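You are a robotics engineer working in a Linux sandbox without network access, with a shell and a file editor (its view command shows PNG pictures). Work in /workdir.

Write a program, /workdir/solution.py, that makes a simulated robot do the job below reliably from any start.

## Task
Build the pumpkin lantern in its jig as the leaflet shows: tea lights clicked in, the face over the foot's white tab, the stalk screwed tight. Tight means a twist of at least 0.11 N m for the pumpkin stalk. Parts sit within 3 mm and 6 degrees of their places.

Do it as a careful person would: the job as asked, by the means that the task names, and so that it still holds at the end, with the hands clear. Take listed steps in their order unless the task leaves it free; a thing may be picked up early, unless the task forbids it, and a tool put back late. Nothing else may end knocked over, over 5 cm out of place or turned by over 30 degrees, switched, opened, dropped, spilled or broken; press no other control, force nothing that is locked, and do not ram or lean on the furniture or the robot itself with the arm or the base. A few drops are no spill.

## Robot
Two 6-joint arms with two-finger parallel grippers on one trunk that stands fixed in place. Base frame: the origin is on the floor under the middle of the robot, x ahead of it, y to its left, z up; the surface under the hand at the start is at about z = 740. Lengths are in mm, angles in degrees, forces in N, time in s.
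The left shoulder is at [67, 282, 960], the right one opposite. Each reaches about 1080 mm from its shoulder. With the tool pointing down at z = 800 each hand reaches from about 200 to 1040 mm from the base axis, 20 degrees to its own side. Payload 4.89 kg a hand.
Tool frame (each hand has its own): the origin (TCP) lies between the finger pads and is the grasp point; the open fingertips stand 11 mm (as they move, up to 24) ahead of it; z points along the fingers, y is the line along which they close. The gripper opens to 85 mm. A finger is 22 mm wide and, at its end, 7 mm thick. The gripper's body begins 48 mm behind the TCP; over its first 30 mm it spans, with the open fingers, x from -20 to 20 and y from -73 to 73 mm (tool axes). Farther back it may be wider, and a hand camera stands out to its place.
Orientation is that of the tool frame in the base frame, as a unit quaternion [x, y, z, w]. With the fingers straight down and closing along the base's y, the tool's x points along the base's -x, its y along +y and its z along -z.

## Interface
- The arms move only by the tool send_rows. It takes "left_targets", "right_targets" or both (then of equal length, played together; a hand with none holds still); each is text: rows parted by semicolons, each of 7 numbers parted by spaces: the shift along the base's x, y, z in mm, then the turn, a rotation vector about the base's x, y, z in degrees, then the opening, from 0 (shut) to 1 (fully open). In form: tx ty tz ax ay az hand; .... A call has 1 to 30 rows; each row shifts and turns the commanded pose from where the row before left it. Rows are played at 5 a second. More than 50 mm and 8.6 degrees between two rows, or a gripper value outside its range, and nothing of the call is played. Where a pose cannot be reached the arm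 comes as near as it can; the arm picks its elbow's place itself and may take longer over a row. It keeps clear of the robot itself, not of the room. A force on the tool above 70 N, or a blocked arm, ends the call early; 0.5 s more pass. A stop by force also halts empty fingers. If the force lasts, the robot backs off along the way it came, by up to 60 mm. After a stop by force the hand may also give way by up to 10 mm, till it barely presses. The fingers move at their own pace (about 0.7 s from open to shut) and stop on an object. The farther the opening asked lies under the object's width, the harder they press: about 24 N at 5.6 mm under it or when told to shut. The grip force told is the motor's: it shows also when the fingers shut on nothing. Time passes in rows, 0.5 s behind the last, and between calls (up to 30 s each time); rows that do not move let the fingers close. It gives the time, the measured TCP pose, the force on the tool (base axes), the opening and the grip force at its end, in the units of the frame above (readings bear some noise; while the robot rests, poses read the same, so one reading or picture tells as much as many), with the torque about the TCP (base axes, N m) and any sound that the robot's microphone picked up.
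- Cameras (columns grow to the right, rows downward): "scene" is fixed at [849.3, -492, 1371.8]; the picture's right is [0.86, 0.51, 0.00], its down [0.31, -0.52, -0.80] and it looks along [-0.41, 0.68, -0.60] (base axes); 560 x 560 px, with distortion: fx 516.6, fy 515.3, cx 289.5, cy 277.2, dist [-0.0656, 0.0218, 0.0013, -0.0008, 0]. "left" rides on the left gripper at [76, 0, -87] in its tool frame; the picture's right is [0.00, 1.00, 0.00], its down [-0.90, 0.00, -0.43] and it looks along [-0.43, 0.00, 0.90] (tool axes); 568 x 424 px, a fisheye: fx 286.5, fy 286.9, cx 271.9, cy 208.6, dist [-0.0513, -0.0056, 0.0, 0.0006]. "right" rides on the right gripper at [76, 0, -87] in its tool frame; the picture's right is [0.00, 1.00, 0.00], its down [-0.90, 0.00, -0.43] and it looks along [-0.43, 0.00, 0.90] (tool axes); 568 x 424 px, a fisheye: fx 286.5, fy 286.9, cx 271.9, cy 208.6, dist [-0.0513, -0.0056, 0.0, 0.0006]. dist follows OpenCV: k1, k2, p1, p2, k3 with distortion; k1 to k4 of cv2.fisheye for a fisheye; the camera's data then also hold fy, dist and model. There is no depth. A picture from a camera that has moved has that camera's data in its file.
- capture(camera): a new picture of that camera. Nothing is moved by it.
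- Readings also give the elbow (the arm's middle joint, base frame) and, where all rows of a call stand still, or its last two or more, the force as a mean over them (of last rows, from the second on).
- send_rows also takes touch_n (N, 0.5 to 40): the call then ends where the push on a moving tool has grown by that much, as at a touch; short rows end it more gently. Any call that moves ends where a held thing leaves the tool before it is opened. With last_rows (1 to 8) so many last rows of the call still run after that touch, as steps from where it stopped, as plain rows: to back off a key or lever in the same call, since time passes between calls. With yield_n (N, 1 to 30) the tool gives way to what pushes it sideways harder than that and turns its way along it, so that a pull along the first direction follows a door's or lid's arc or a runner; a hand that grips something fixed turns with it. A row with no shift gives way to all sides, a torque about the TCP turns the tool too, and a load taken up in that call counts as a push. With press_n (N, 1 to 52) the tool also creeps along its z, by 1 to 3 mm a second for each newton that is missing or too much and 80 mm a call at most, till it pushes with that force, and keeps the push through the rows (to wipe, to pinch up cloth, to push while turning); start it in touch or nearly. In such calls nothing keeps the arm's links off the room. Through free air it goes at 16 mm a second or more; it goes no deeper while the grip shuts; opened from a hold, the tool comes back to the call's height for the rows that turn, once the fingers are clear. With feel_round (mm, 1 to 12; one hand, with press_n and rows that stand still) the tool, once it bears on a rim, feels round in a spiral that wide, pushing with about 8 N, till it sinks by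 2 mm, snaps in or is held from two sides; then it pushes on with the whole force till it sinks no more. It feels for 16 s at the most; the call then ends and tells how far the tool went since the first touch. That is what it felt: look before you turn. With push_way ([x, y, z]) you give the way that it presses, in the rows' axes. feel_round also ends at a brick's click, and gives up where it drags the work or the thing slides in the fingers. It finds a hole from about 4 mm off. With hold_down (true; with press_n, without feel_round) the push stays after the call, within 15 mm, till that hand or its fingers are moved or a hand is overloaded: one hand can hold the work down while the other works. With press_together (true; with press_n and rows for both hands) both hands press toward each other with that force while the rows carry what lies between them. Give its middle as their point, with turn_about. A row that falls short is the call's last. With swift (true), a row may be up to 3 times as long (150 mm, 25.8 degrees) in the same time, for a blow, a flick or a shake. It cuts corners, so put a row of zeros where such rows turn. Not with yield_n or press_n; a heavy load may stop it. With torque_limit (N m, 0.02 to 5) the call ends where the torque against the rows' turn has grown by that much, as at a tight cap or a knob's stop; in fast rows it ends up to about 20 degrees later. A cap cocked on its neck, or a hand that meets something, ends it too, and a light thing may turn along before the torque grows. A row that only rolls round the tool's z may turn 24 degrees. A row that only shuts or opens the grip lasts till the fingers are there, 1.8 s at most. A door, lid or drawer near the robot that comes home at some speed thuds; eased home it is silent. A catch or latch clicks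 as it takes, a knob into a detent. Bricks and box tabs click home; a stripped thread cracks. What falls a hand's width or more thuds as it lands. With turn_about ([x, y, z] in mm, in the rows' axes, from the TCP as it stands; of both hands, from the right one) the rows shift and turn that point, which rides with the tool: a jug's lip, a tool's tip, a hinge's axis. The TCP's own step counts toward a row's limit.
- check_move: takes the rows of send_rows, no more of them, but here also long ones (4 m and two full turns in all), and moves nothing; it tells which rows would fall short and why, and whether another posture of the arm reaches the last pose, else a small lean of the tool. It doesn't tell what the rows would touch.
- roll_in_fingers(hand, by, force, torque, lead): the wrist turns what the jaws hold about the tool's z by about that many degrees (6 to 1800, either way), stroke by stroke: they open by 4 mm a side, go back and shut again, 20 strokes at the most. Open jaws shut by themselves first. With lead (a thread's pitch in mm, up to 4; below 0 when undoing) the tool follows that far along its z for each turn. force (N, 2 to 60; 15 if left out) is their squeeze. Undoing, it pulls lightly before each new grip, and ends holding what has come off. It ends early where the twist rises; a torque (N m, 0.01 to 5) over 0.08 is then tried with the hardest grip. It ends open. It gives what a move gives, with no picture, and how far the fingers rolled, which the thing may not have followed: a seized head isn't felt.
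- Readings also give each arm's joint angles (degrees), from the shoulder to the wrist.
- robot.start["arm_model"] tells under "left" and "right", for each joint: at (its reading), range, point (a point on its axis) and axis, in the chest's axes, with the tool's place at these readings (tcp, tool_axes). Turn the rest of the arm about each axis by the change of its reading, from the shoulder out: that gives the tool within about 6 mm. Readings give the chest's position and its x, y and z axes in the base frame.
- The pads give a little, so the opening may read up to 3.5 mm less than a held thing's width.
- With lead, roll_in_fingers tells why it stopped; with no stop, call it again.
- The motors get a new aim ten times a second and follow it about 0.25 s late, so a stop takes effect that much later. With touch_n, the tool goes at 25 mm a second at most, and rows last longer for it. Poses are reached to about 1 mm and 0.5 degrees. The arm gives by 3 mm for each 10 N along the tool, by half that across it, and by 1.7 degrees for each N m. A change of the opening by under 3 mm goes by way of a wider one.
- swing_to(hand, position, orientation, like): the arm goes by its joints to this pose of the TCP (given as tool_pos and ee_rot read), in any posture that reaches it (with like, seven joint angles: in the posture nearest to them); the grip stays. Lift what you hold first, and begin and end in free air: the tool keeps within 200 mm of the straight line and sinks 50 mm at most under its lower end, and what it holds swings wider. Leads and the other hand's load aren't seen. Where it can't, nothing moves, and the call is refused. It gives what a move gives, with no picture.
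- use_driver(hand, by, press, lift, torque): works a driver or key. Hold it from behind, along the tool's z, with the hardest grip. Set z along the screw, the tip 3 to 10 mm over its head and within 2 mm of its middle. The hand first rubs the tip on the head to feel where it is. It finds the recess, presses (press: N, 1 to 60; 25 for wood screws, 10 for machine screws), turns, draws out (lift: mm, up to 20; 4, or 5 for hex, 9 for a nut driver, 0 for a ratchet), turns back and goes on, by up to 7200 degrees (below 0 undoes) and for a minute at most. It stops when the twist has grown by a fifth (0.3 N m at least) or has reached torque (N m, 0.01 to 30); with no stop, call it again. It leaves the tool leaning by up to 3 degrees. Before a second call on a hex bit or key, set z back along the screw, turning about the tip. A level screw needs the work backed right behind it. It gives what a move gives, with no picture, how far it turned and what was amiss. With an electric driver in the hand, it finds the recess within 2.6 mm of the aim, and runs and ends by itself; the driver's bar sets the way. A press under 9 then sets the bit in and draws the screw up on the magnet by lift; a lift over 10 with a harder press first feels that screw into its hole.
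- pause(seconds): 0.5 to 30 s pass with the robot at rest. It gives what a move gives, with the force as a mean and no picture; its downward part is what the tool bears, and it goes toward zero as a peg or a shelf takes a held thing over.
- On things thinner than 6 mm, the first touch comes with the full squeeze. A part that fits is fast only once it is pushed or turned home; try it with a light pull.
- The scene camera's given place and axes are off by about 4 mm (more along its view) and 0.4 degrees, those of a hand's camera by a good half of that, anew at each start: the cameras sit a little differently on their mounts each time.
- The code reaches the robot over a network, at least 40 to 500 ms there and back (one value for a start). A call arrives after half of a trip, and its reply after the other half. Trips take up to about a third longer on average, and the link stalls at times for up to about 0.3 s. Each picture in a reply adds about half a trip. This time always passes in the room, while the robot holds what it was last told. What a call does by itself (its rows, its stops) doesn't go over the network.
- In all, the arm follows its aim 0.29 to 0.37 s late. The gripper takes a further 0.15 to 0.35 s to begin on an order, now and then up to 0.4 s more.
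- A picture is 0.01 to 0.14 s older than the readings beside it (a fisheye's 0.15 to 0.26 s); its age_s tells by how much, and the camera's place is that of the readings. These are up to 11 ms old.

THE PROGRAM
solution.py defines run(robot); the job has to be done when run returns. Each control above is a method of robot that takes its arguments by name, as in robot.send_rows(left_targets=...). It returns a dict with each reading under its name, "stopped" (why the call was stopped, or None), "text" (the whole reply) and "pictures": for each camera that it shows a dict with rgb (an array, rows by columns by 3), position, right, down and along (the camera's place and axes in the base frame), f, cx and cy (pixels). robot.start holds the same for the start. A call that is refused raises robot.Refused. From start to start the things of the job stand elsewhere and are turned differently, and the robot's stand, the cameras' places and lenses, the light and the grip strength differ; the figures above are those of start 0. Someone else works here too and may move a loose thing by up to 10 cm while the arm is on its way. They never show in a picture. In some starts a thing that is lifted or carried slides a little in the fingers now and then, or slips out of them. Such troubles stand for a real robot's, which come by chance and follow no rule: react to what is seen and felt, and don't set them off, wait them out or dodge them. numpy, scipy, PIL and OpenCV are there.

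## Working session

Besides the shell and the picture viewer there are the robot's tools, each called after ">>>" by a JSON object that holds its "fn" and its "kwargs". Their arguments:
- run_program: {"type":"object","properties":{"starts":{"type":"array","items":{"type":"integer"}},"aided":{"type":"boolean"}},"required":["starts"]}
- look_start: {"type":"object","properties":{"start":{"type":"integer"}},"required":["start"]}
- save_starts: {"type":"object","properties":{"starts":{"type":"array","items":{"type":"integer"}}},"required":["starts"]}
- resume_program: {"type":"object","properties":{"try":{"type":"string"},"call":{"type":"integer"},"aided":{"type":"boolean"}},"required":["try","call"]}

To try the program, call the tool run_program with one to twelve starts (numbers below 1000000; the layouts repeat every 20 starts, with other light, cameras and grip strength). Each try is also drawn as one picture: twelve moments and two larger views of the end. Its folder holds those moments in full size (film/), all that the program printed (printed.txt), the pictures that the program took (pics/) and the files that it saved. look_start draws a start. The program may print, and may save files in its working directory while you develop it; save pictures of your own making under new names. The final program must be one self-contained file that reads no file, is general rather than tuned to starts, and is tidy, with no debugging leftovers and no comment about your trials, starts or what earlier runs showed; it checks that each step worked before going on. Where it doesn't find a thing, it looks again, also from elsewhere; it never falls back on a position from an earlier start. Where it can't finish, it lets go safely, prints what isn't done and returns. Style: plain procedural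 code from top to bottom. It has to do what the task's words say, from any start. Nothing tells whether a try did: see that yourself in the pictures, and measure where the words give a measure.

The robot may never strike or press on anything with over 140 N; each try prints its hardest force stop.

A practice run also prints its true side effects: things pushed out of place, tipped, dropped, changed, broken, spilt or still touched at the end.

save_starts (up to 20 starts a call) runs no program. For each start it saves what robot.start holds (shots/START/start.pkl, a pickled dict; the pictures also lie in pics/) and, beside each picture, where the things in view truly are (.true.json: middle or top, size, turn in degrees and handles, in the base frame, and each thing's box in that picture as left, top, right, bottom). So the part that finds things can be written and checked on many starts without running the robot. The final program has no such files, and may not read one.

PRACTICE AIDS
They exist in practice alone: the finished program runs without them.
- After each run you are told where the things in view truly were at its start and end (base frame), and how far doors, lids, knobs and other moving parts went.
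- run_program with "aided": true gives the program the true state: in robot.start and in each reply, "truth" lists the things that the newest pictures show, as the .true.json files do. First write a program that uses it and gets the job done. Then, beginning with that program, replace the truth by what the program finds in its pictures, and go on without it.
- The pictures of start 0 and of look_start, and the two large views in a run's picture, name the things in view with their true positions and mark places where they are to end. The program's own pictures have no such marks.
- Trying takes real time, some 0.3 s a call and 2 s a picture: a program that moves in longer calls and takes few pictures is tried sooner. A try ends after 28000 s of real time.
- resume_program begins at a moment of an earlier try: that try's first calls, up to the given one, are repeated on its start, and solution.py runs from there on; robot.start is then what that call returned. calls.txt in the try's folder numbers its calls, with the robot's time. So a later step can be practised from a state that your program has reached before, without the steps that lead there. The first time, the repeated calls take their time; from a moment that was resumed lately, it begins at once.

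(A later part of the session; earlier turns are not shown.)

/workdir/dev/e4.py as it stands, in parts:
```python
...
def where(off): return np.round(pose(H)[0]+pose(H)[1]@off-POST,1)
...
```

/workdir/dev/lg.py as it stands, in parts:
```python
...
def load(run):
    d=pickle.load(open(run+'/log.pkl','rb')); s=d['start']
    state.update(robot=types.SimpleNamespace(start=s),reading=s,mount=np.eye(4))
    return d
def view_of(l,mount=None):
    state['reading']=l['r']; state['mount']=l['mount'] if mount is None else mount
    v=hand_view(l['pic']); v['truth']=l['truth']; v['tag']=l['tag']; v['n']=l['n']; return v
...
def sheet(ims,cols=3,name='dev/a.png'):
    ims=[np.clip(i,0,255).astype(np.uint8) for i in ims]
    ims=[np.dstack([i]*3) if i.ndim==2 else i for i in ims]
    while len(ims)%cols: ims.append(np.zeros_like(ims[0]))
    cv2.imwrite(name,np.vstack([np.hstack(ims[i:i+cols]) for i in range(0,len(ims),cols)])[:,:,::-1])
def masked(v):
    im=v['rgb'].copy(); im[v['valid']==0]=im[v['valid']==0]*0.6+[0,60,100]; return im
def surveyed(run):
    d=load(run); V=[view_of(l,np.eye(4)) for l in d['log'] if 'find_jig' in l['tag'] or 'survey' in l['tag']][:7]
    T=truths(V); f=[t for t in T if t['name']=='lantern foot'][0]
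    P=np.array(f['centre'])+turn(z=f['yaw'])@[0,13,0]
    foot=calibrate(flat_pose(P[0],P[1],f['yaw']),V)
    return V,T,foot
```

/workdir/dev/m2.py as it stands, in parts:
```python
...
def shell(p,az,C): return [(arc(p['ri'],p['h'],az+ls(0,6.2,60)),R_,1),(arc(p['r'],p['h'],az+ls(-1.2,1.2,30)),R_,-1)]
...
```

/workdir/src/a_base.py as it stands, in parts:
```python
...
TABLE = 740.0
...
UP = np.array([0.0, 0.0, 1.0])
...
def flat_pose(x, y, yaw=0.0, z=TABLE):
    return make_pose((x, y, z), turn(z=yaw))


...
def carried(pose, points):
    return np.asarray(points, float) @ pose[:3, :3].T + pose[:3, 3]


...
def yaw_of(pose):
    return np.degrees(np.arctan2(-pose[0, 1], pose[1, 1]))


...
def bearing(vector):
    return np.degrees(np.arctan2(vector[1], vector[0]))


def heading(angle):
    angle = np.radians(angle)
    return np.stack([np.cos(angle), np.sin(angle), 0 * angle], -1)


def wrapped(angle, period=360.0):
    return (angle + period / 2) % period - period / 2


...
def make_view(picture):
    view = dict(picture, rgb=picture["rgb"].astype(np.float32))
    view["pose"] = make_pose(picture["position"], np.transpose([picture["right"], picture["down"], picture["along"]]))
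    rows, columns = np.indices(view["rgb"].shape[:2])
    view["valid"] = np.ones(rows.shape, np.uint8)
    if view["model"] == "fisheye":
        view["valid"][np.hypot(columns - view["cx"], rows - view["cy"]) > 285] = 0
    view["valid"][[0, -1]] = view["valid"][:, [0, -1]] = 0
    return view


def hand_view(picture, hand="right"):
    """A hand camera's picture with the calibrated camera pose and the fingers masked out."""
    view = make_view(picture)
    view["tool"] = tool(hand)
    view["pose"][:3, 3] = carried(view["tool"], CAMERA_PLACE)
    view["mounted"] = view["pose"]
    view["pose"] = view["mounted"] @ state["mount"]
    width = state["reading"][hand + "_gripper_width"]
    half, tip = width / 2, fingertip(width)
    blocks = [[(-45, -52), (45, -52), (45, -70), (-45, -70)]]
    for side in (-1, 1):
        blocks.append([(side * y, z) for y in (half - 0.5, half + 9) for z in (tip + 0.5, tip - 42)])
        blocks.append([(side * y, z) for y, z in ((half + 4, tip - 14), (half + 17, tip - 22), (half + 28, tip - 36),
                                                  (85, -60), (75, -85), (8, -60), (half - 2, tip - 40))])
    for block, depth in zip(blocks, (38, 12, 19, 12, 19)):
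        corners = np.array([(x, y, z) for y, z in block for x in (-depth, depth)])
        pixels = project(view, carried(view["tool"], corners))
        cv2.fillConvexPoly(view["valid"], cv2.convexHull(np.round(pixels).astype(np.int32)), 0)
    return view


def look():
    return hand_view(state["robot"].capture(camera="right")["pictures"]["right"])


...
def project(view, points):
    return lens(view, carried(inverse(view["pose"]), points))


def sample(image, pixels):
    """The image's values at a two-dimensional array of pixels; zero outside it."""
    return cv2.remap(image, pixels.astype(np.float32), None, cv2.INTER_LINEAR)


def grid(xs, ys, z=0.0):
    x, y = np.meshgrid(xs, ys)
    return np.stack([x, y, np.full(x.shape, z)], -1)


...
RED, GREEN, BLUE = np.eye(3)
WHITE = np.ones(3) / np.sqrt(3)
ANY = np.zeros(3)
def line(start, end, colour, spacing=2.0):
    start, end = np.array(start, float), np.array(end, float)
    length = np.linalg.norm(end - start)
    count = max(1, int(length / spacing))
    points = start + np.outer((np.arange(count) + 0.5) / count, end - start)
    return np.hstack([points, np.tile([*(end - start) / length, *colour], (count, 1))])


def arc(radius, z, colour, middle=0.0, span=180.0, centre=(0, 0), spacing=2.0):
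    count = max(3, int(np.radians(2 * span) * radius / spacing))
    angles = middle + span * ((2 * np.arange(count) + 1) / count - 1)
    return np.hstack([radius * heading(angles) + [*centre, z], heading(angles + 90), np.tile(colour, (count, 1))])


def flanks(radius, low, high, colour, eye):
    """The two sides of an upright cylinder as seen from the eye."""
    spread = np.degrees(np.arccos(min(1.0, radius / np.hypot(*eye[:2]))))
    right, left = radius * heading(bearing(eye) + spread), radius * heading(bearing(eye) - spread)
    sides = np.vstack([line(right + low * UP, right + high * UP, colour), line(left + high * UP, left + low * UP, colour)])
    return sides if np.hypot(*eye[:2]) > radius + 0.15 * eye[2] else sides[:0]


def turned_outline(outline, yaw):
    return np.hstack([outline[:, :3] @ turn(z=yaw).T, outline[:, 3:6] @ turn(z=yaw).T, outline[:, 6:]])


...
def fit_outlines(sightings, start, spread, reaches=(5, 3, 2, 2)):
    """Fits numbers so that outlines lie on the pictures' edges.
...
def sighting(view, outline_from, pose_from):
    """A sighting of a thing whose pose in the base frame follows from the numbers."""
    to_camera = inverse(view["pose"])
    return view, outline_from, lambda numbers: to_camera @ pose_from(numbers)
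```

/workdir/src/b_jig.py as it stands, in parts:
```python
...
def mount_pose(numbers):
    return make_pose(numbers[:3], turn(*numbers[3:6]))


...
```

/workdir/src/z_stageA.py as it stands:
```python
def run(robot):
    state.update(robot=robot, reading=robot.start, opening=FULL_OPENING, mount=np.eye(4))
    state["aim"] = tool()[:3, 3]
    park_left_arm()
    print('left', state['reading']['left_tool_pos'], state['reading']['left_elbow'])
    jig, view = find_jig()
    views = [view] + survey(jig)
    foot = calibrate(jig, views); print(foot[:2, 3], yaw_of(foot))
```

View /workdir/dev/a.png

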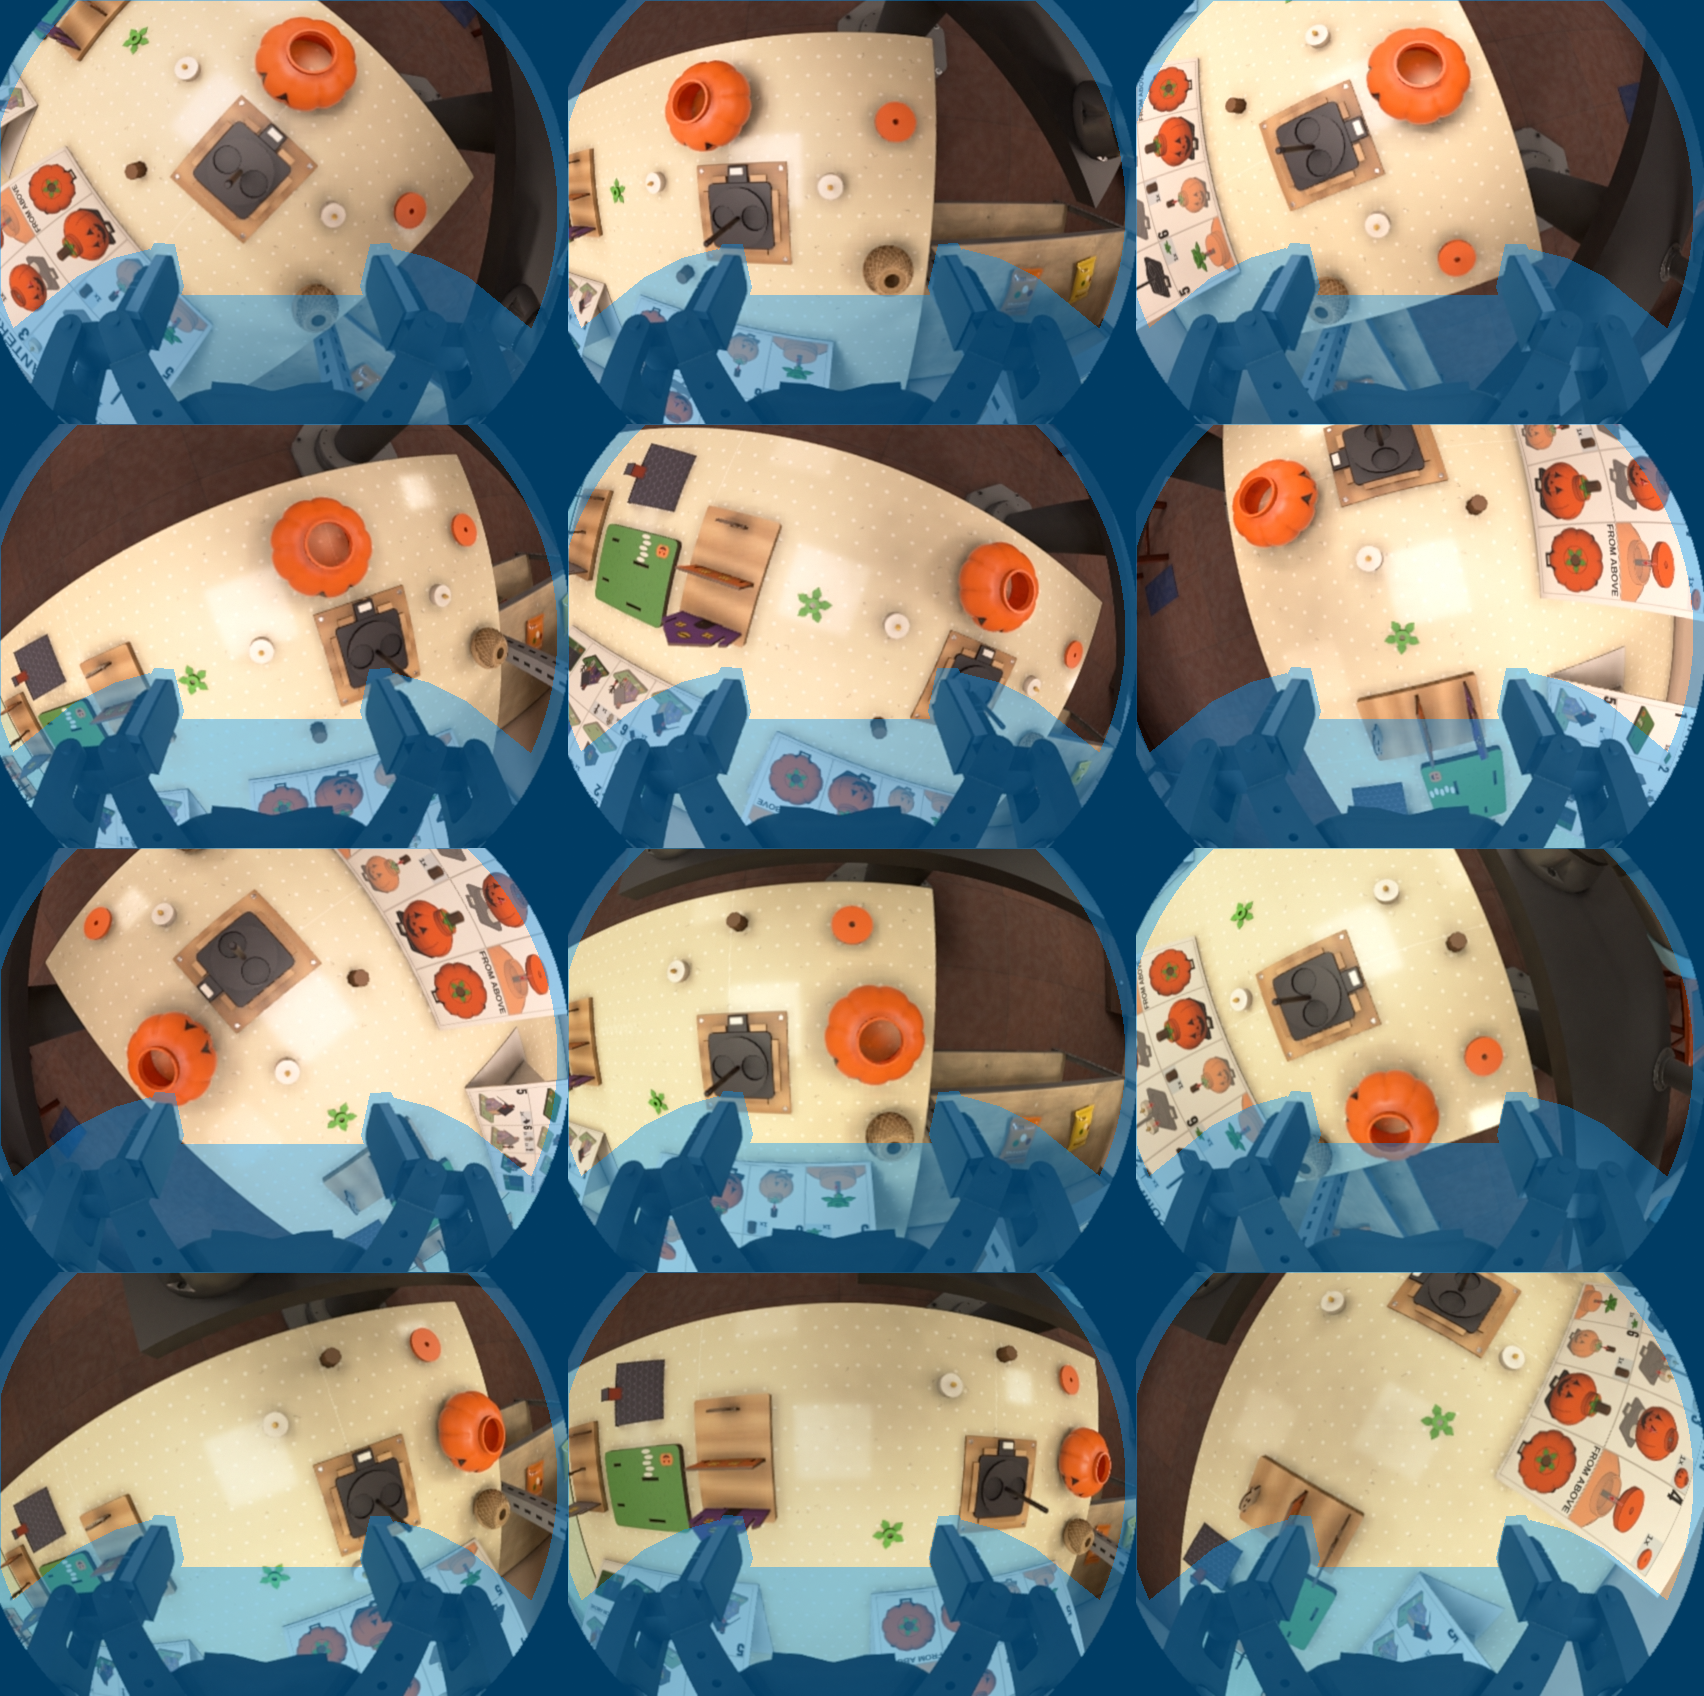

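```bash
cd /workdir; python3 - <<'E'
s=open('src/a_base.py').read()
a=s.index('    blocks = [[(-45, -52)'); b=s.index('    return view\n\n\ndef look()')
s=s[:a]+'''    pad = [(y, z) for y in (half - 0.5, half + 8) for z in (tip + 0.5, tip - 42)]
    link = [(half + 8, tip - 28), (half + 24, tip - 36), (half + 28, tip - 44), (70, -62), (5, -60), (half - 2, tip - 42)]
    for block, depth in ((pad, 12), (link, 14)):
        for side in (-1, 1):
            corners = [(x, side * y, z) for y, z in block for x in (-depth, depth)]
            pixels = project(view, carried(view["tool"], corners))
            cv2.fillConvexPoly(view["valid"], cv2.convexHull(np.round(pixels).astype(np.int32)), 0)
    view["valid"][368:] = 0
'''+s[b:]
open('src/a_base.py','w').write(s)
E
cat src/a_base.py src/b_jig.py src/z_stageA.py > dev/main.py
cat > dev/t3.py <<'E'
from lg import *
V,T,foot=surveyed('runs/010_start7')
L=pickle.load(open('runs/005_start0/log.pkl','rb'))+pickle.load(open('runs/004_start0/log.pkl','rb'))
m=mount_pose([3.86,-0.29,0.13,-0.19,0.35,0.11])
o=[masked(V[1])]
for i in (3,11,13,18,24):
    l=L[i]; l.update(truth=None,n=0,mount=m); o.append(masked(view_of(l)))
sheet(o)
import collections
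S=collections.defaultdict(list)
for run in sorted(glob.glob('runs/010_*'))+['runs/009_start0']:
    V,T,foot=surveyed(run)
    for v in V:
        px=v['rgb'][v['valid']>0][::7]; g=px[:,1]; cloth=np.median(px[(g>0.7*np.percentile(g,90))],0)
        S['cloth'].append(cloth)
        for t in T:
            c=np.array(t['centre']); c[2]=TABLE
            if t['name']=='leaf collar': pts={'hub':[(8,0,9),(-8,0,9),(0,8,9),(0,-8,9)]}
            elif t['name']=='pumpkin lid': pts={'lid':[(15,0,15),(-15,0,15)]}
            elif t['name']=='tea light': pts={'tea':[(12,0,20),(-12,0,20),(0,12,20),(0,-12,20)],'flame':[(0,0,28)]}
            elif t['name']=='pumpkin stalk': pts={'stalk':[(0,0,32),(0,0,16)]}
            elif t['name']=='pumpkin shell': pts={'shell':[(45,0,72),(0,45,72),(-45,0,72),(0,-45,72)]}
            elif t['name']=='ball of twine': pts={'twine':[(20,0,65)]}
            else: continue
            for k,p in pts.items():
                uv=project(v,c+np.array([p]))
                if sample(v['valid'],uv).all(): S[k]+=list(sample(v['rgb'],uv)[0]/cloth)
for k,x in S.items():
    x=np.array(x); f=np.c_[x,(x[:,0]-x[:,1])/(x[:,0]+x[:,1]),(x[:,1]-x[:,2])/(x[:,2]+x[:,1])]
    print(k,len(x),[np.round(np.percentile(f,q,axis=0),2).tolist() for q in (5,50,95)])
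E
OMP_NUM_THREADS=1 python3 dev/t3.py | grep -v mount
```

```text
cloth 77 [[203.8000030517578, 189.60000610351562, 149.8000030517578, 0.029999999329447746, 0.07999999821186066], [228.0, 209.0, 170.0, 0.03999999910593033, 0.10000000149011612], [253.1999969482422, 226.60000610351562, 193.0, 0.07000000029802322, 0.11999999731779099]]
shell 236 [[0.8299999833106995, 0.3499999940395355, 0.11999999731779099, 0.28999999165534973, 0.17000000178813934], [0.9900000095367432, 0.47999998927116394, 0.20000000298023224, 0.3499999940395355, 0.38999998569488525], [1.059999942779541, 0.5699999928474426, 0.3799999952316284, 0.38999998569488525, 0.5699999928474426]]
lid 140 [[0.8999999761581421, 0.41999998688697815, 0.23000000417232513, 0.2199999988079071, 0.07999999821186066], [1.0199999809265137, 0.5400000214576721, 0.3499999940395355, 0.3100000023841858, 0.20000000298023224], [1.090000033378601, 0.6899999976158142, 0.5799999833106995, 0.36000001430511475, 0.33000001311302185]]
hub 292 [[0.4000000059604645, 0.6499999761581421, 0.3499999940395355, -0.25999999046325684, 0.17000000178813934], [0.5299999713897705, 0.8399999737739563, 0.5, -0.23000000417232513, 0.25], [0.6299999952316284, 0.9399999976158142, 0.6000000238418579, -0.1599999964237213, 0.33000001311302185]]
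tea 552 [[0.949999988079071, 0.949999988079071, 1.0199999809265137, -0.03999999910593033, -0.07000000029802322], [1.0399999618530273, 1.090000033378601, 1.2100000381469727, -0.019999999552965164, -0.05000000074505806], [1.100000023841858, 1.159999966621399, 1.3200000524520874, 0.0, -0.029999999329447746]]
flame 141 [[0.7699999809265137, 0.6399999856948853, 0.3700000047683716, 0.07000000029802322, 0.17000000178813934], [0.8899999856948853, 0.75, 0.4699999988079071, 0.07999999821186066, 0.23000000417232513], [0.949999988079071, 0.8199999928474426, 0.5699999928474426, 0.10000000149011612, 0.2800000011920929]]
stalk 144 [[0.44999998807907104, 0.33000001311302185, 0.25, 0.10000000149011612, 0.03999999910593033], [0.5699999928474426, 0.44999998807907104, 0.4000000059604645, 0.11999999731779099, 0.07000000029802322], [0.6299999952316284, 0.5, 0.44999998807907104, 0.15000000596046448, 0.15000000596046448]]
twine 41 [[0.6200000047683716, 0.5199999809265137, 0.41999998688697815, 0.07000000029802322, 0.07000000029802322], [0.6800000071525574, 0.5799999833106995, 0.49000000953674316, 0.07999999821186066, 0.09000000357627869], [0.7900000214576721, 0.6700000166893005, 0.5799999833106995, 0.10000000149011612, 0.11999999731779099]]
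```

View /workdir/dev/a.png

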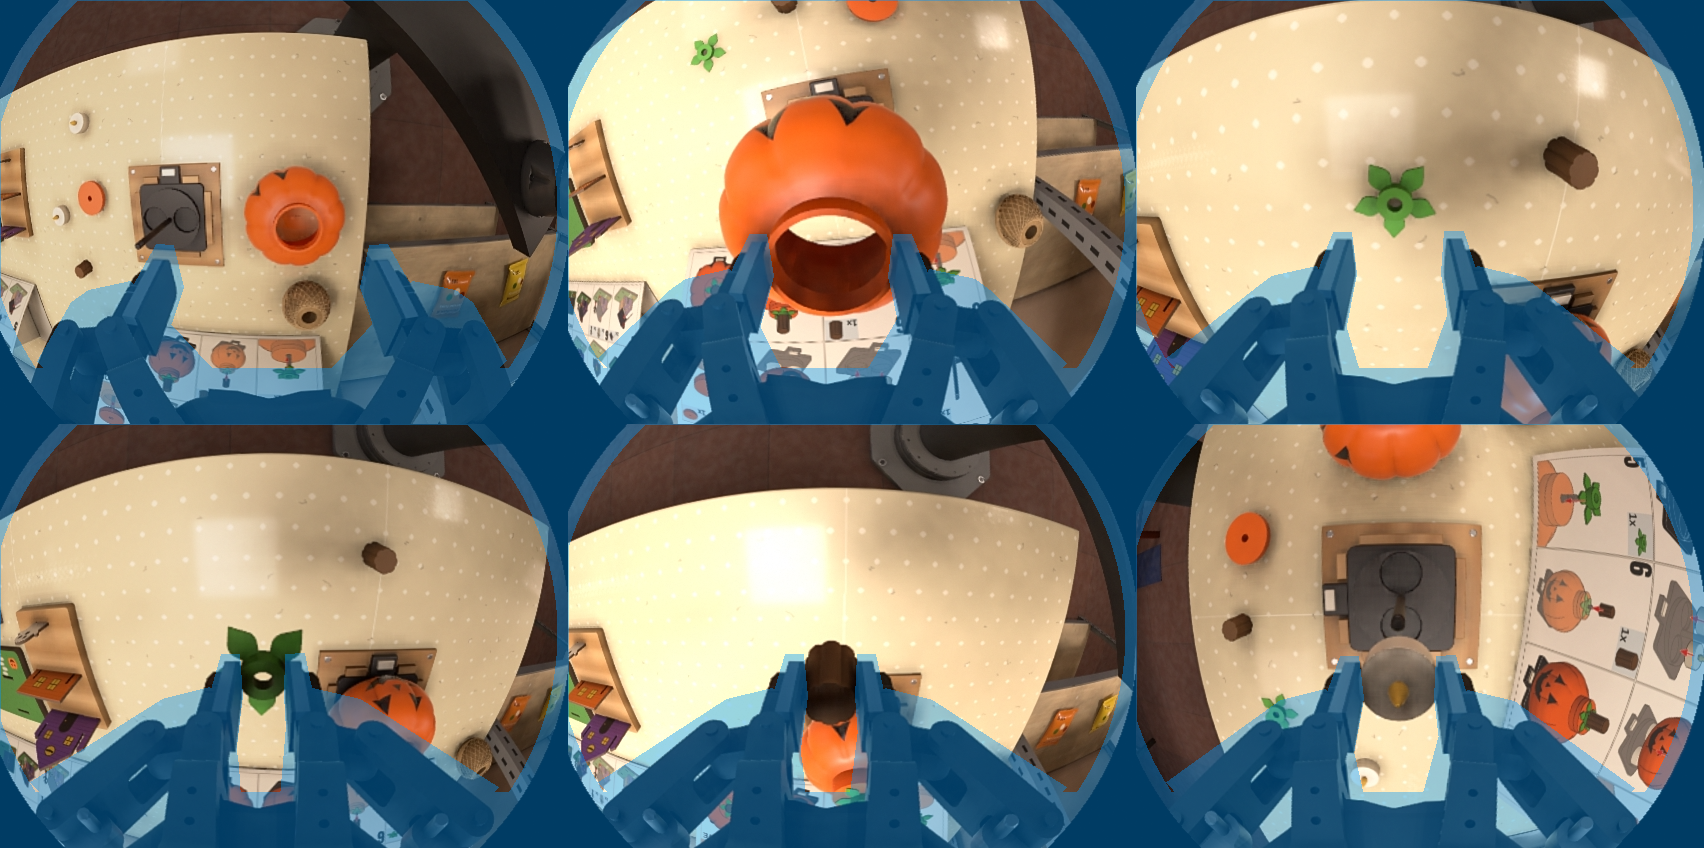

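```bash
cd /workdir; python3 - <<'E'
s=open('src/a_base.py').read()
s=s.replace("pad = [(y, z) for y in (half - 0.5, half + 8) for z in (tip + 0.5, tip - 42)]","pad = [(half - 0.5, tip + 0.5), (half + 8, tip + 0.5), (half + 15, tip - 14), (half + 15, tip - 42), (half - 0.5, tip - 42)]")
open('src/a_base.py','w').write(s)
E
cat > src/c_parts.py <<'E'
# ---------------------------------------------------------------- the parts

def cylinder_outline(radius, low, high, colour, eye):
    spread = np.degrees(np.arccos(min(1.0, radius / np.hypot(*eye[:2]))))
    edges = [arc(radius, high, colour, bearing(eye) + 180, 180 - spread), flanks(radius, low + 1, high - 1, colour, eye)]
    return np.vstack(edges + [arc(radius, low, colour, bearing(eye), spread)] * int(spread > 10))


def tea_light_outline(eye):
    return np.vstack([arc(18, 20, ANY), flanks(18, 5, 18, ANY, eye), flanks(3.9, 23, 29, BLUE, eye)])


def shell_outline(eye):
    return arc(26, 93, ANY)


def lid_outline(eye):
    return np.vstack([cylinder_outline(29, 5, 15, ANY, eye), arc(4.5, 15, ANY, spacing=1)])


def collar_outline(eye):
    side = np.array([(12.5, 5.7, 1.5), (15, 6.8, 1.5), (18, 6.8, 1.5), (20, 5.8, 1.5), (27.6, 0, 1.5)])
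    corners = np.vstack([side * [1, -1, 1], side[-2::-1]])
    leaf = np.vstack([line(a, b, RED) for a, b in zip(corners, corners[1:])])
    return np.vstack([turned_outline(leaf, yaw) for yaw in range(0, 360, 72)] + [arc(4.6, 9, ANY, spacing=1.5)])


def stalk_outline(eye):
    return cylinder_outline(12.5, 0, 32, WHITE, eye)


# radius, height: its bounds. marks: (colour, height, inner and outer radius, whether the colour is there).
PARTS = {
    "tea light": dict(radius=18, height=38, outline=tea_light_outline,
                      marks=[("flame", 27, 0, 3, True), ("white", 20, 9, 16, True), ("flame", 20, 9, 30, False)]),
    "shell": dict(radius=68, height=93, outline=shell_outline,
                  marks=[("orange", 55, 32, 58, True), ("orange", 40, 72, 84, False)]),
    "lid": dict(radius=29, height=15, outline=lid_outline,
                marks=[("orange", 15, 8, 27, True), ("orange", 12, 32, 42, False)]),
    "collar": dict(radius=28, height=9, outline=collar_outline,
                   marks=[("green", 3, 7, 16, True), ("green", 2, 28, 38, False)]),
    "stalk": dict(radius=13, height=32, outline=stalk_outline,
                  marks=[("brown", 16, 0, 11, True), ("brown", 16, 17, 28, False)]),
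}


def ramp(values, zero, one):
    return np.clip((values - zero) / (one - zero), 0, 1)


def colour_maps(view):
    """For each colour of interest, how much each pixel looks like it, judged against the cloth."""
    if "maps" not in view:
        pixels = view["rgb"][view["valid"] > 0][::7]
        cloth = np.median(pixels[pixels[:, 1] > 0.7 * np.percentile(pixels[:, 1], 90)], axis=0)
        red, green, blue = np.moveaxis(cv2.GaussianBlur(view["rgb"], (0, 0), 0.7) / cloth + 0.01, -1, 0)
        warm, yellow = (red - green) / (red + green), (green - blue) / (green + blue)
        view["maps"] = {
            "orange": ramp(warm, 0.13, 0.2) * ramp(red, 0.4, 0.6),
            "green": ramp(warm, -0.04, -0.1),
            "brown": ramp(warm, 0.02, 0.06) * ramp(warm, 0.3, 0.24) * ramp(green, 0.72, 0.58),
            "flame": ramp(yellow, 0.04, 0.12) * ramp(warm, 0, 0.03) * ramp(warm, 0.2, 0.15) * ramp(green, 0.3, 0.45),
            "white": ramp(yellow, 0, -0.025) * ramp(green, 0.4, 0.6),
            "cloth": ramp(abs(warm), 0.05, 0.035) * ramp(yellow, -0.035, -0.02) * ramp(yellow, 0.07, 0.05) * ramp(green, 0.5, 0.6),
        }
    return view["maps"]


def colour_at(views, colour, points):
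    """How much each view shows the colour at a two-dimensional array of points; NaN where it doesn't see them."""
    layers = []
    for view in views:
        pixels = project(view, points)
        layers.append(np.where(sample(view["valid"], pixels), sample(colour_maps(view)[colour], pixels), np.nan))
    return np.array(layers)


def candidates(name, views, middle, half, pitch=2.0):
    """The places in a square of the table whose colours match the part best."""
    steps = np.arange(-half - 90, half + 90.1, pitch)
    score = 1.0
    for colour, z, inner, outer, present in PARTS[name]["marks"]:
        layers = colour_at(views, colour, grid(middle[0] + steps, middle[1] + steps, TABLE + z))
        if present:
            agreed = np.nansum(layers, 0) / np.maximum(np.isfinite(layers).sum(0), 1)
        else:
            agreed = 1 - np.nan_to_num(np.fmin.reduce(layers), nan=0.5)
        distance = pitch * np.hypot(*(np.indices([2 * int(outer / pitch) + 1] * 2) - int(outer / pitch)))
        ring = (distance >= inner) & (distance <= outer)
        score = score * cv2.filter2D(agreed, -1, ring / ring.sum())
    peaks = (score == ndimage.maximum_filter(score, int(30 / pitch))) & (score > 0.3)
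    peaks &= np.maximum.outer(abs(steps), abs(steps)) <= half
    rows, columns = np.nonzero(peaks)
    order = np.argsort(-score[rows, columns])[:6]
    return [(score[rows[i], columns[i]], flat_pose(middle[0] + steps[columns[i]], middle[1] + steps[rows[i]])) for i in order]


def leaf_yaw(views, pose):
    angles = np.arange(0, 360, 3.0)
    ring = np.array([radius * heading(angles) + [0, 0, 2] for radius in (18, 20, 22, 24)])
    green = np.nan_to_num(colour_at(views, "green", carried(pose, ring)), nan=0.3).mean((0, 1))
    return yaw_of(pose) + bearing(green @ heading(5 * angles)) / 5


def fit_upright(name, views, guess, reaches=(5, 3, 2, 2)):
    """Refines the pose of a part that stands upright at the guess's height; also gives how well it fits."""
    def pose_from(numbers):
        return flat_pose(*numbers, z=guess[2, 3])

    yaw = leaf_yaw(views, guess) if name == "collar" else yaw_of(guess)
    sightings = [sighting(view, PARTS[name]["outline"], pose_from) for view in views]
    numbers, share = fit_outlines(sightings, [*guess[:2, 3], yaw], (4, 4, 4 if name == "collar" else 1e-3), reaches)
    return pose_from(numbers), share


def find_parts(name, views, middle, half):
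    """The poses of such parts standing on the table within a square, the surest first."""
    found = []
    for score, guess in candidates(name, views, middle, half):
        pose, share = fit_upright(name, views, guess)
        found.append((score * share, score, share, pose))
    return sorted(found, key=lambda entry: -entry[0])


def face_yaw(views, shell):
    """The shell's yaw, from its dark eyes, nose and mouth, and how well they match."""
    angles, heights = np.meshgrid(np.arange(-180, 180, 0.5), np.arange(36, 72.0))
    radii = 67 * np.sqrt(1 - ((heights - 36) / 49.5) ** 2)
    points = radii[..., None] * heading(angles) + heights[..., None] * UP
    normals = points * [1, 1, 0] / 67 ** 2 + (heights[..., None] - 36) * UP / 49.5 ** 2
    points = points + shell[:3, 3]
    dark, weight = np.zeros(angles.shape), np.zeros(angles.shape)
    for view in views:
        sight = view["pose"][:3, 3] - points
        frontal = (sight * normals).sum(-1) / np.linalg.norm(sight, axis=-1) / np.linalg.norm(normals, axis=-1)
        pixels = project(view, points)
        trust = ramp(frontal, 0.15, 0.8) ** 2 * sample(view["valid"], pixels)
        if trust.sum() > 100:
            red = sample(view["rgb"], pixels)[..., 0]
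            dark += trust * ramp(red / np.median(red[trust > 0]), 0.85, 0.4)
            weight += trust
    seen = (weight > 0.01).astype(float)
    dark /= np.maximum(weight, 1e-6)
    eyes = (heights >= 50) & (abs(abs(angles) - 18) < 9 * (65.5 - heights) / 15.5)
    nose = (heights >= 38) & (abs(angles) < 4 * (47 - heights) / 9)
    pattern = ndimage.gaussian_filter((eyes | nose).astype(float), (1, 2))

    def round_sum(image, mask):
        return np.fft.irfft((np.fft.rfft(image) * np.conj(np.fft.rfft(np.fft.ifftshift(mask, 1)))).sum(0))

    overlap = round_sum(dark * seen, pattern)
    energy = round_sum(seen * dark ** 2, abs(angles) < 60) * np.maximum(round_sum(seen, pattern ** 2), 0.8 * (pattern ** 2).sum())
    match = overlap / np.sqrt(energy + 100)
    return angles[0, np.argmax(match)] + 90, match.max()


E
cat > build.sh <<'E'
cd /workdir; cat src/a_base.py src/b_jig.py src/c_parts.py $(ls src/d_*.py src/e_*.py 2>/dev/null) $( [ -f src/e_steps.py ] || echo src/z_stageA.py) > dev/main.py; cat dev/main.py src/wrap.py > solution.py
E
sh build.sh
cat > dev/t4.py <<'E'
from lg import *
N={'tea light':'tea light','shell':'pumpkin shell','lid':'pumpkin lid','collar':'leaf collar','stalk':'pumpkin stalk'}
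for run in sorted(glob.glob('runs/010_*'))+['runs/009_start0']:
    V,T,foot=surveyed(run); t0=time.time(); line_=run[-3:]
    for n in PARTS:
        F=find_parts(n,V,foot[:2,3],450); line_+=f' |{n[:3]}'
        for k,(s,sc,sh,p) in enumerate(F[:3 if n=='tea light' else 2]):
            t=min([t for t in T if t['name']==N[n]],key=lambda t:np.hypot(*(t['centre'][:2]-p[:2,3]))); d=np.hypot(*(t['centre'][:2]-p[:2,3]))
            line_+=f' {sc:.2f}/{sh:.2f}'+(f'({d:.1f})' if d<10 else 'X')
            if d<10 and n=='collar': line_+=f"y{wrapped(yaw_of(p)-t['yaw'],72):.1f}"
            if d<10 and n=='shell': y,q=face_yaw(V,p); line_+=f"y{wrapped(y-t['yaw']):.1f}q{q:.2f}"
    print(line_,round(time.time()-t0))
E
OMP_NUM_THREADS=1 python3 dev/t4.py | grep -v mount
```

```text
rt1 |tea 0.66/0.91(1.0) 0.63/0.88(1.4) |she 1.00/0.71(1.8)y1.5q0.83 0.49/0.31X |lid 0.99/0.96(0.7) 0.94/0.31X |col 0.90/0.98(3.7)y-0.1 0.63/0.30X |sta 0.99/0.96(1.2) 0.87/0.40X 6
t10 |tea 0.82/0.93(0.8) 0.77/0.89(0.7) |she 1.00/0.85(0.1)y1.0q0.86 0.43/0.53X |lid 1.00/0.97(0.0) 0.79/0.34X |col 0.93/0.98(2.2)y-0.1 0.44/0.25X |sta 1.00/0.91(0.5) 0.85/0.41X 6
rt2 |tea 0.86/0.93(0.5) 0.79/0.91(1.2) |she 1.00/0.96(0.3)y-1.0q0.65 0.49/0.41X |lid 0.99/0.98(0.4) 0.84/0.31X |col 0.92/0.99(2.3)y0.1 0.44/0.36X |sta 1.00/0.99(0.4) 0.85/0.50X 5
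rt3 |tea 0.89/0.94(0.7) 0.84/0.90(1.3) |she 1.00/0.93(0.9)y-0.5q0.92 0.58/0.38X |lid 1.00/0.95(0.9) 0.77/0.39X |col 0.92/0.99(2.7)y0.2 0.50/0.37X |sta 1.00/0.95(0.6) 0.87/0.50X 4
rt4 |tea 0.80/0.85(0.6) 0.80/0.85(0.7) |she 1.00/0.86(1.0)y-0.5q0.90 0.54/0.41X |lid 1.00/0.98(0.3) 0.85/0.32X |col 0.93/0.97(2.9)y-0.1 0.68/0.39X |sta 1.00/0.94(0.3) 0.85/0.49X 4
rt5 |tea 0.76/0.94(0.6) 0.71/0.91(1.3) |she 1.00/0.88(0.8)y0.5q0.88 0.56/0.39X |lid 1.00/0.99(1.1) 0.85/0.34X |col 0.92/0.95(2.3)y0.5 0.98/0.56X |sta 1.00/0.92(0.7) 0.86/0.46X 4
rt6 |tea 0.83/0.91(0.4) 0.71/0.94(0.4) |she 1.00/0.87(1.3)y-1.0q0.84 0.53/1.00X |lid 1.00/0.95(0.5) 0.95/0.35X |col 0.90/0.99(2.6)y-0.5 0.43/0.35X |sta 1.00/0.92(0.2) 0.77/0.52X 6
rt7 |tea 0.84/0.84(0.9) 0.81/0.88(1.3) |she 1.00/0.89(0.9)y-0.5q0.92 0.33/0.72X |lid 0.97/0.99(1.2) 0.77/0.33X |col 0.93/0.99(4.4)y-0.2 0.62/0.35X |sta 1.00/0.93(1.5) 0.87/0.47X 6
rt8 |tea 0.79/0.89(0.6) 0.78/0.89(0.4) |she 1.00/0.87(0.5)y-1.0q0.86 0.50/0.56X |lid 1.00/0.97(0.9) 0.80/0.35X |col 0.90/0.99(3.1)y-0.2 0.46/0.23X |sta 1.00/0.94(0.8) 0.85/0.45X 5
rt9 |tea 0.70/0.99(0.5) 0.66/0.93(0.7) |she 1.00/0.74(0.9)y-36.0q0.44 0.56/0.39X |lid 0.99/0.97(0.2) 0.71/0.43X |col 0.94/0.98(3.1)y0.4 0.98/0.57X |sta 1.00/0.89(0.6) 0.84/0.58X 5
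rt0 |tea 0.78/0.92(0.8) 0.83/0.86(1.3) 0.42/0.63X |she 0.99/0.84(0.9)y-0.5q0.90 0.49/0.35X |lid 1.00/0.98(0.2) 0.86/0.34X |col 0.89/0.99(1.9)y-0.1 0.50/0.32X |sta 1.00/0.96(0.6) 0.84/0.46X 4
```

```bash
cd /workdir; cat dev/e5.py dev/e6.py dev/e7.py; for r in 006 007 008; do echo == $r; cut -c1-210 runs/${r}_start0/printed.txt | head -24; done
```

```text
Z=740.0
def tt(tag,r): print(tag,r['t'],r['right_tool_pos'],r.get('heard'),[(t['centre'],t['tilt']) for t in r['truth'] if t['name'] in('tea light','lantern foot')])
def run(robot):
    S['robot']=robot; S['r']=robot.start
    def c(tag): 
        r=call('capture',camera='scene'); print(tag,S['r']['t'],S['r']['right_tool_pos'],S['r'].get('heard'),[(t['centre'],t['tilt']) for t in r['truth'] if t['name'] in('tea light','lantern foot')])
    c('start')
    rows([[0,0,10,0,0,0,1]]); c('open')
    for d in [[0,0,1]]*4+[[0,0,-1]]*4+[[0,0,.1]]*3+[[0,0,10]]*3+[[0,0,-10]]*3+[[1,0,0]]*3+[[-1,0,0]]*3:
        rows([d+[0,0,0,1]])
        if S['r'].get('heard'): c('heard')
    c('jitter')
    R=Rz(70)@DOWN
    move(H,pose(H)[0]*[1,1,0]+[0,0,930],pose(H)[1],1); c('930')
    move(H,[462.7,273.6,930],R,1); c('over')
    move(H,[462.7,273.6,893],R,1); c('hover')
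def run(robot):
    S['robot']=robot; S['r']=robot.start
    def c(tag): 
        r=call('capture',camera='scene'); print('   ',[(t['name'][-5:],t['centre'],t['yaw'],t['tilt']) for t in r['truth'] if t['name'] in('pumpkin stalk','leaf collar','pumpkin shell','pumpkin lid')])
    show('start',S['r']); c('')
    show('feel',rows([[0]*7]*3,press_n=6,feel_round=3)); c(''); snap(H,'felt')
    for i in range(2):
        show('turn',rows([[0,0,0,0,0,-15,0]]*4,press_n=5,torque_limit=.1)); c('')
    snap(H,'turned')
    for i in range(6):
        r=call('roll_in_fingers',hand=H,by=360,force=15,torque=0.15,lead=2); show('roll',r); print(r['text'].split('chest axes')[1][60:]); print(r['right_joint angles']); c(''); snap(H,'roll')
    dump()
def run(robot):
    S['robot']=robot; S['r']=robot.start
    def c(tag): 
        r=call('capture',camera='scene'); print('   ',[(t['name'][-5:],t['centre'],t['yaw'],t['tilt']) for t in r['truth'] if t['name'] in('pumpkin stalk','leaf collar','pumpkin shell','pumpkin lid')])
    show('start',S['r']); c('')
    for i in range(3):
        r=call('roll_in_fingers',hand=H,by=720,force=15,torque=0.15,lead=1.25); show('roll',r); print(r['text'].split('chest axes')[1][60:]); print(r['right_joint angles']); c(''); snap(H,'roll')
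    dump()
== 006
start 120.3 [576.8, 172.4, 928.0] None [([621.0, 134.0, 781.0], 49), ([581.0, 170.0, 775.0], 0), ([589.0, 143.0, 811.0], 0)]
open 122.3 [576.8, 172.2, 937.4] None [([621.0, 134.0, 781.0], 49), ([581.0, 170.0, 775.0], 0), ([589.0, 143.0, 811.0], 0)]
jitter 146.4 [577.6, 173.0, 937.8] None [([621.0, 134.0, 781.0], 49), ([581.0, 170.0, 775.0], 0), ([589.0, 143.0, 811.0], 0)]
930 147.9 [576.9, 172.7, 930.3] None [([621.0, 134.0, 781.0], 49), ([581.0, 170.0, 775.0], 0), ([589.0, 143.0, 811.0], 0)]
over 151.0 [463.1, 275.0, 930.6] None [([621.0, 134.0, 781.0], 49), ([581.0, 170.0, 775.0], 0), ([589.0, 143.0, 811.0], 0)]
hover 152.6 [463.5, 272.8, 892.7] None [([621.0, 134.0, 781.0], 49), ([581.0, 170.0, 775.0], 0), ([589.0, 143.0, 811.0], 0)]
== 007
start: t260.9 p[594.2, 157.1, 913.7] F[0.6, 0.1, -0.6] T[0.0, 0.0, -0.02] w24.7 g23.6  {'taken': '', 'arm_model': {'left': {'at': [-2.91, -10.86, 0.0, 113.14, 102.27, 90.0, -2.91], 'range': [[-170.0, 170.0], [-
    [('shell', [597.0, 152.0, 800.0], -44.0, 0), ('n lid', [597.0, 152.0, 848.0], 121.0, 0), ('ollar', [596.0, 155.0, 860.0], 118.0, 0), ('stalk', [594.0, 157.0, 892.0], -135.0, 0)]
feel: t278.9 p[596.4, 154.5, 913.8] F[-1.0, 0.2, 3.4] T[-0.02, 0.05, -0.01] w24.7 g23.4  {'the right tool went since the ': [2.2, -2.5, 0.0]}
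    [('shell', [598.0, 151.0, 800.0], -44.0, 0), ('n lid', [598.0, 152.0, 848.0], 121.0, 0), ('ollar', [597.0, 154.0, 860.0], 118.0, 0), ('stalk', [597.0, 155.0, 892.0], -136.0, 0)]
turn: t281.2 p[596.8, 154.0, 913.8] F[1.7, 1.0, 6.6] T[0.04, -0.08, 0.0] w24.7 g24.0  {}
    [('shell', [597.0, 151.0, 800.0], -44.0, 0), ('n lid', [598.0, 152.0, 848.0], 121.0, 0), ('ollar', [597.0, 154.0, 860.0], 118.0, 0), ('stalk', [597.0, 154.0, 892.0], 165.0, 0)]
turn: t283.2 p[596.7, 153.7, 912.5] F[0.6, -2.2, 3.8] T[-0.08, -0.03, 0.05] w24.7 g23.7  {}
    [('shell', [597.0, 152.0, 801.0], -44.0, 0), ('n lid', [597.0, 153.0, 849.0], 121.0, 0), ('ollar', [596.0, 155.0, 861.0], 118.0, 0), ('stalk', [597.0, 154.0, 891.0], 105.0, 0)]
roll: t312.1 p[596.5, 152.1, 910.1] F[0.9, 0.6, 1.0] T[-0.01, 0.03, 0.0] w37.9 g0.1  {'fingers rolled': 360.0, 'strokes': 3}
s rolled: 360.0
strokes: 3
[37.1, 44.0, 0.0, 63.1, 107.8, 90.3, 112.0]
    [('shell', [596.0, 152.0, 800.0], -44.0, 0), ('n lid', [597.0, 152.0, 848.0], 121.0, 0), ('ollar', [595.0, 154.0, 860.0], 125.0, 0), ('stalk', [597.0, 152.0, 887.0], 105.0, 0)]
roll: t341.8 p[596.5, 151.7, 910.1] F[0.5, -0.1, 0.5] T[0.01, 0.02, 0.02] w37.9 g0.0  {'fingers rolled': 360.0, 'strokes': 3}
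s rolled: 360.0
strokes: 3
[37.0, 44.0, 0.0, 62.9, 107.5, 90.1, 112.1]
    [('shell', [596.0, 152.0, 800.0], -44.0, 0), ('n lid', [596.0, 152.0, 848.0], 121.0, 0), ('ollar', [595.0, 154.0, 860.0], 125.0, 0), ('stalk', [597.0, 152.0, 886.0], 105.0, 0)]
roll: t371.4 p[596.4, 152.0, 910.1] F[0.7, -0.2, 1.0] T[0.02, 0.0, -0.02] w37.9 g0.0  {'fingers rolled': 360.0, 'strokes': 3}
s rolled: 360.0
strokes: 3
[37.2, 44.3, 0.0, 62.3, 106.7, 90.5, 112.0]
    [('shell', [596.0, 152.0, 800.0], -44.0, 0), ('n lid', [597.0, 152.0, 848.0], 121.0, 0), ('ollar', [595.0, 154.0, 860.0], 125.0, 0), ('stalk', [597.0, 152.0, 884.0], 106.0, 0)]
roll: t401.1 p[597.1, 152.3, 910.0] F[-0.3, -0.4, -0.2] T[0.01, 0.0, 0.0] w37.9 g0.0  {'fingers rolled': 360.0, 'strokes': 3}
== 008
start: t468.0 p[598.1, 152.2, 910.7] F[-0.4, -0.3, 1.2] T[0.01, 0.02, 0.01] w37.0 g0.0  {'taken': '', 'arm_model': {'left': {'at': [-2.91, -10.86, 0.0, 113.14, 102.27, 90.0, -2.91], 'range': [[-170.0, 170.0], [
    [('shell', [596.0, 152.0, 800.0], -44.0, 0), ('n lid', [597.0, 152.0, 848.0], 121.0, 0), ('ollar', [596.0, 154.0, 860.0], 119.0, 0), ('stalk', [598.0, 152.0, 881.0], 130.0, 0)]
roll: t481.2 p[598.2, 152.2, 910.8] F[0.0, -0.8, 0.4] T[-0.03, 0.02, -0.01] w36.2 g0.0 the twist at the wrist rose to the torque asked for {'fingers rolled': 1.0, 'strokes': 2}
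s rolled: 1.0
strokes: 2
stopped: the twist at the wrist rose to the torque asked for
[37.0, 44.6, 0.0, 61.5, 105.9, 90.2, 31.9]
    [('shell', [596.0, 152.0, 800.0], -44.0, 0), ('n lid', [597.0, 152.0, 848.0], 121.0, 0), ('ollar', [596.0, 154.0, 860.0], 119.0, 0), ('stalk', [598.0, 152.0, 881.0], 119.0, 0)]
roll: t494.6 p[598.4, 152.1, 910.9] F[0.5, -0.2, -0.2] T[-0.02, -0.02, -0.02] w35.2 g0.1 the twist at the wrist rose to the torque asked for {'fingers rolled': 1.0, 'strokes': 2}
s rolled: 1.0
strokes: 2
stopped: the twist at the wrist rose to the torque asked for
[37.0, 44.6, 0.0, 61.6, 106.0, 90.1, 36.4]
    [('shell', [596.0, 152.0, 800.0], -44.0, 0), ('n lid', [597.0, 152.0, 848.0], 121.0, 0), ('ollar', [596.0, 154.0, 860.0], 119.0, 0), ('stalk', [598.0, 152.0, 881.0], 113.0, 0)]
roll: t507.7 p[598.5, 151.9, 911.5] F[0.3, 0.7, 0.3] T[0.01, 0.0, 0.0] w35.2 g0.0 the twist at the wrist rose to the torque asked for {'fingers rolled': 1.0, 'strokes': 2}
s rolled: 1.0
strokes: 2
stopped: the twist at the wrist rose to the torque asked for
[36.9, 44.6, 0.0, 61.6, 106.0, 90.1, 41.1]
    [('shell', [596.0, 152.0, 800.0], -44.0, 0), ('n lid', [597.0, 152.0, 848.0], 121.0, 0), ('ollar', [596.0, 154.0, 860.0], 119.0, 0), ('stalk', [598.0, 152.0, 881.0], 108.0, 0)]
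```

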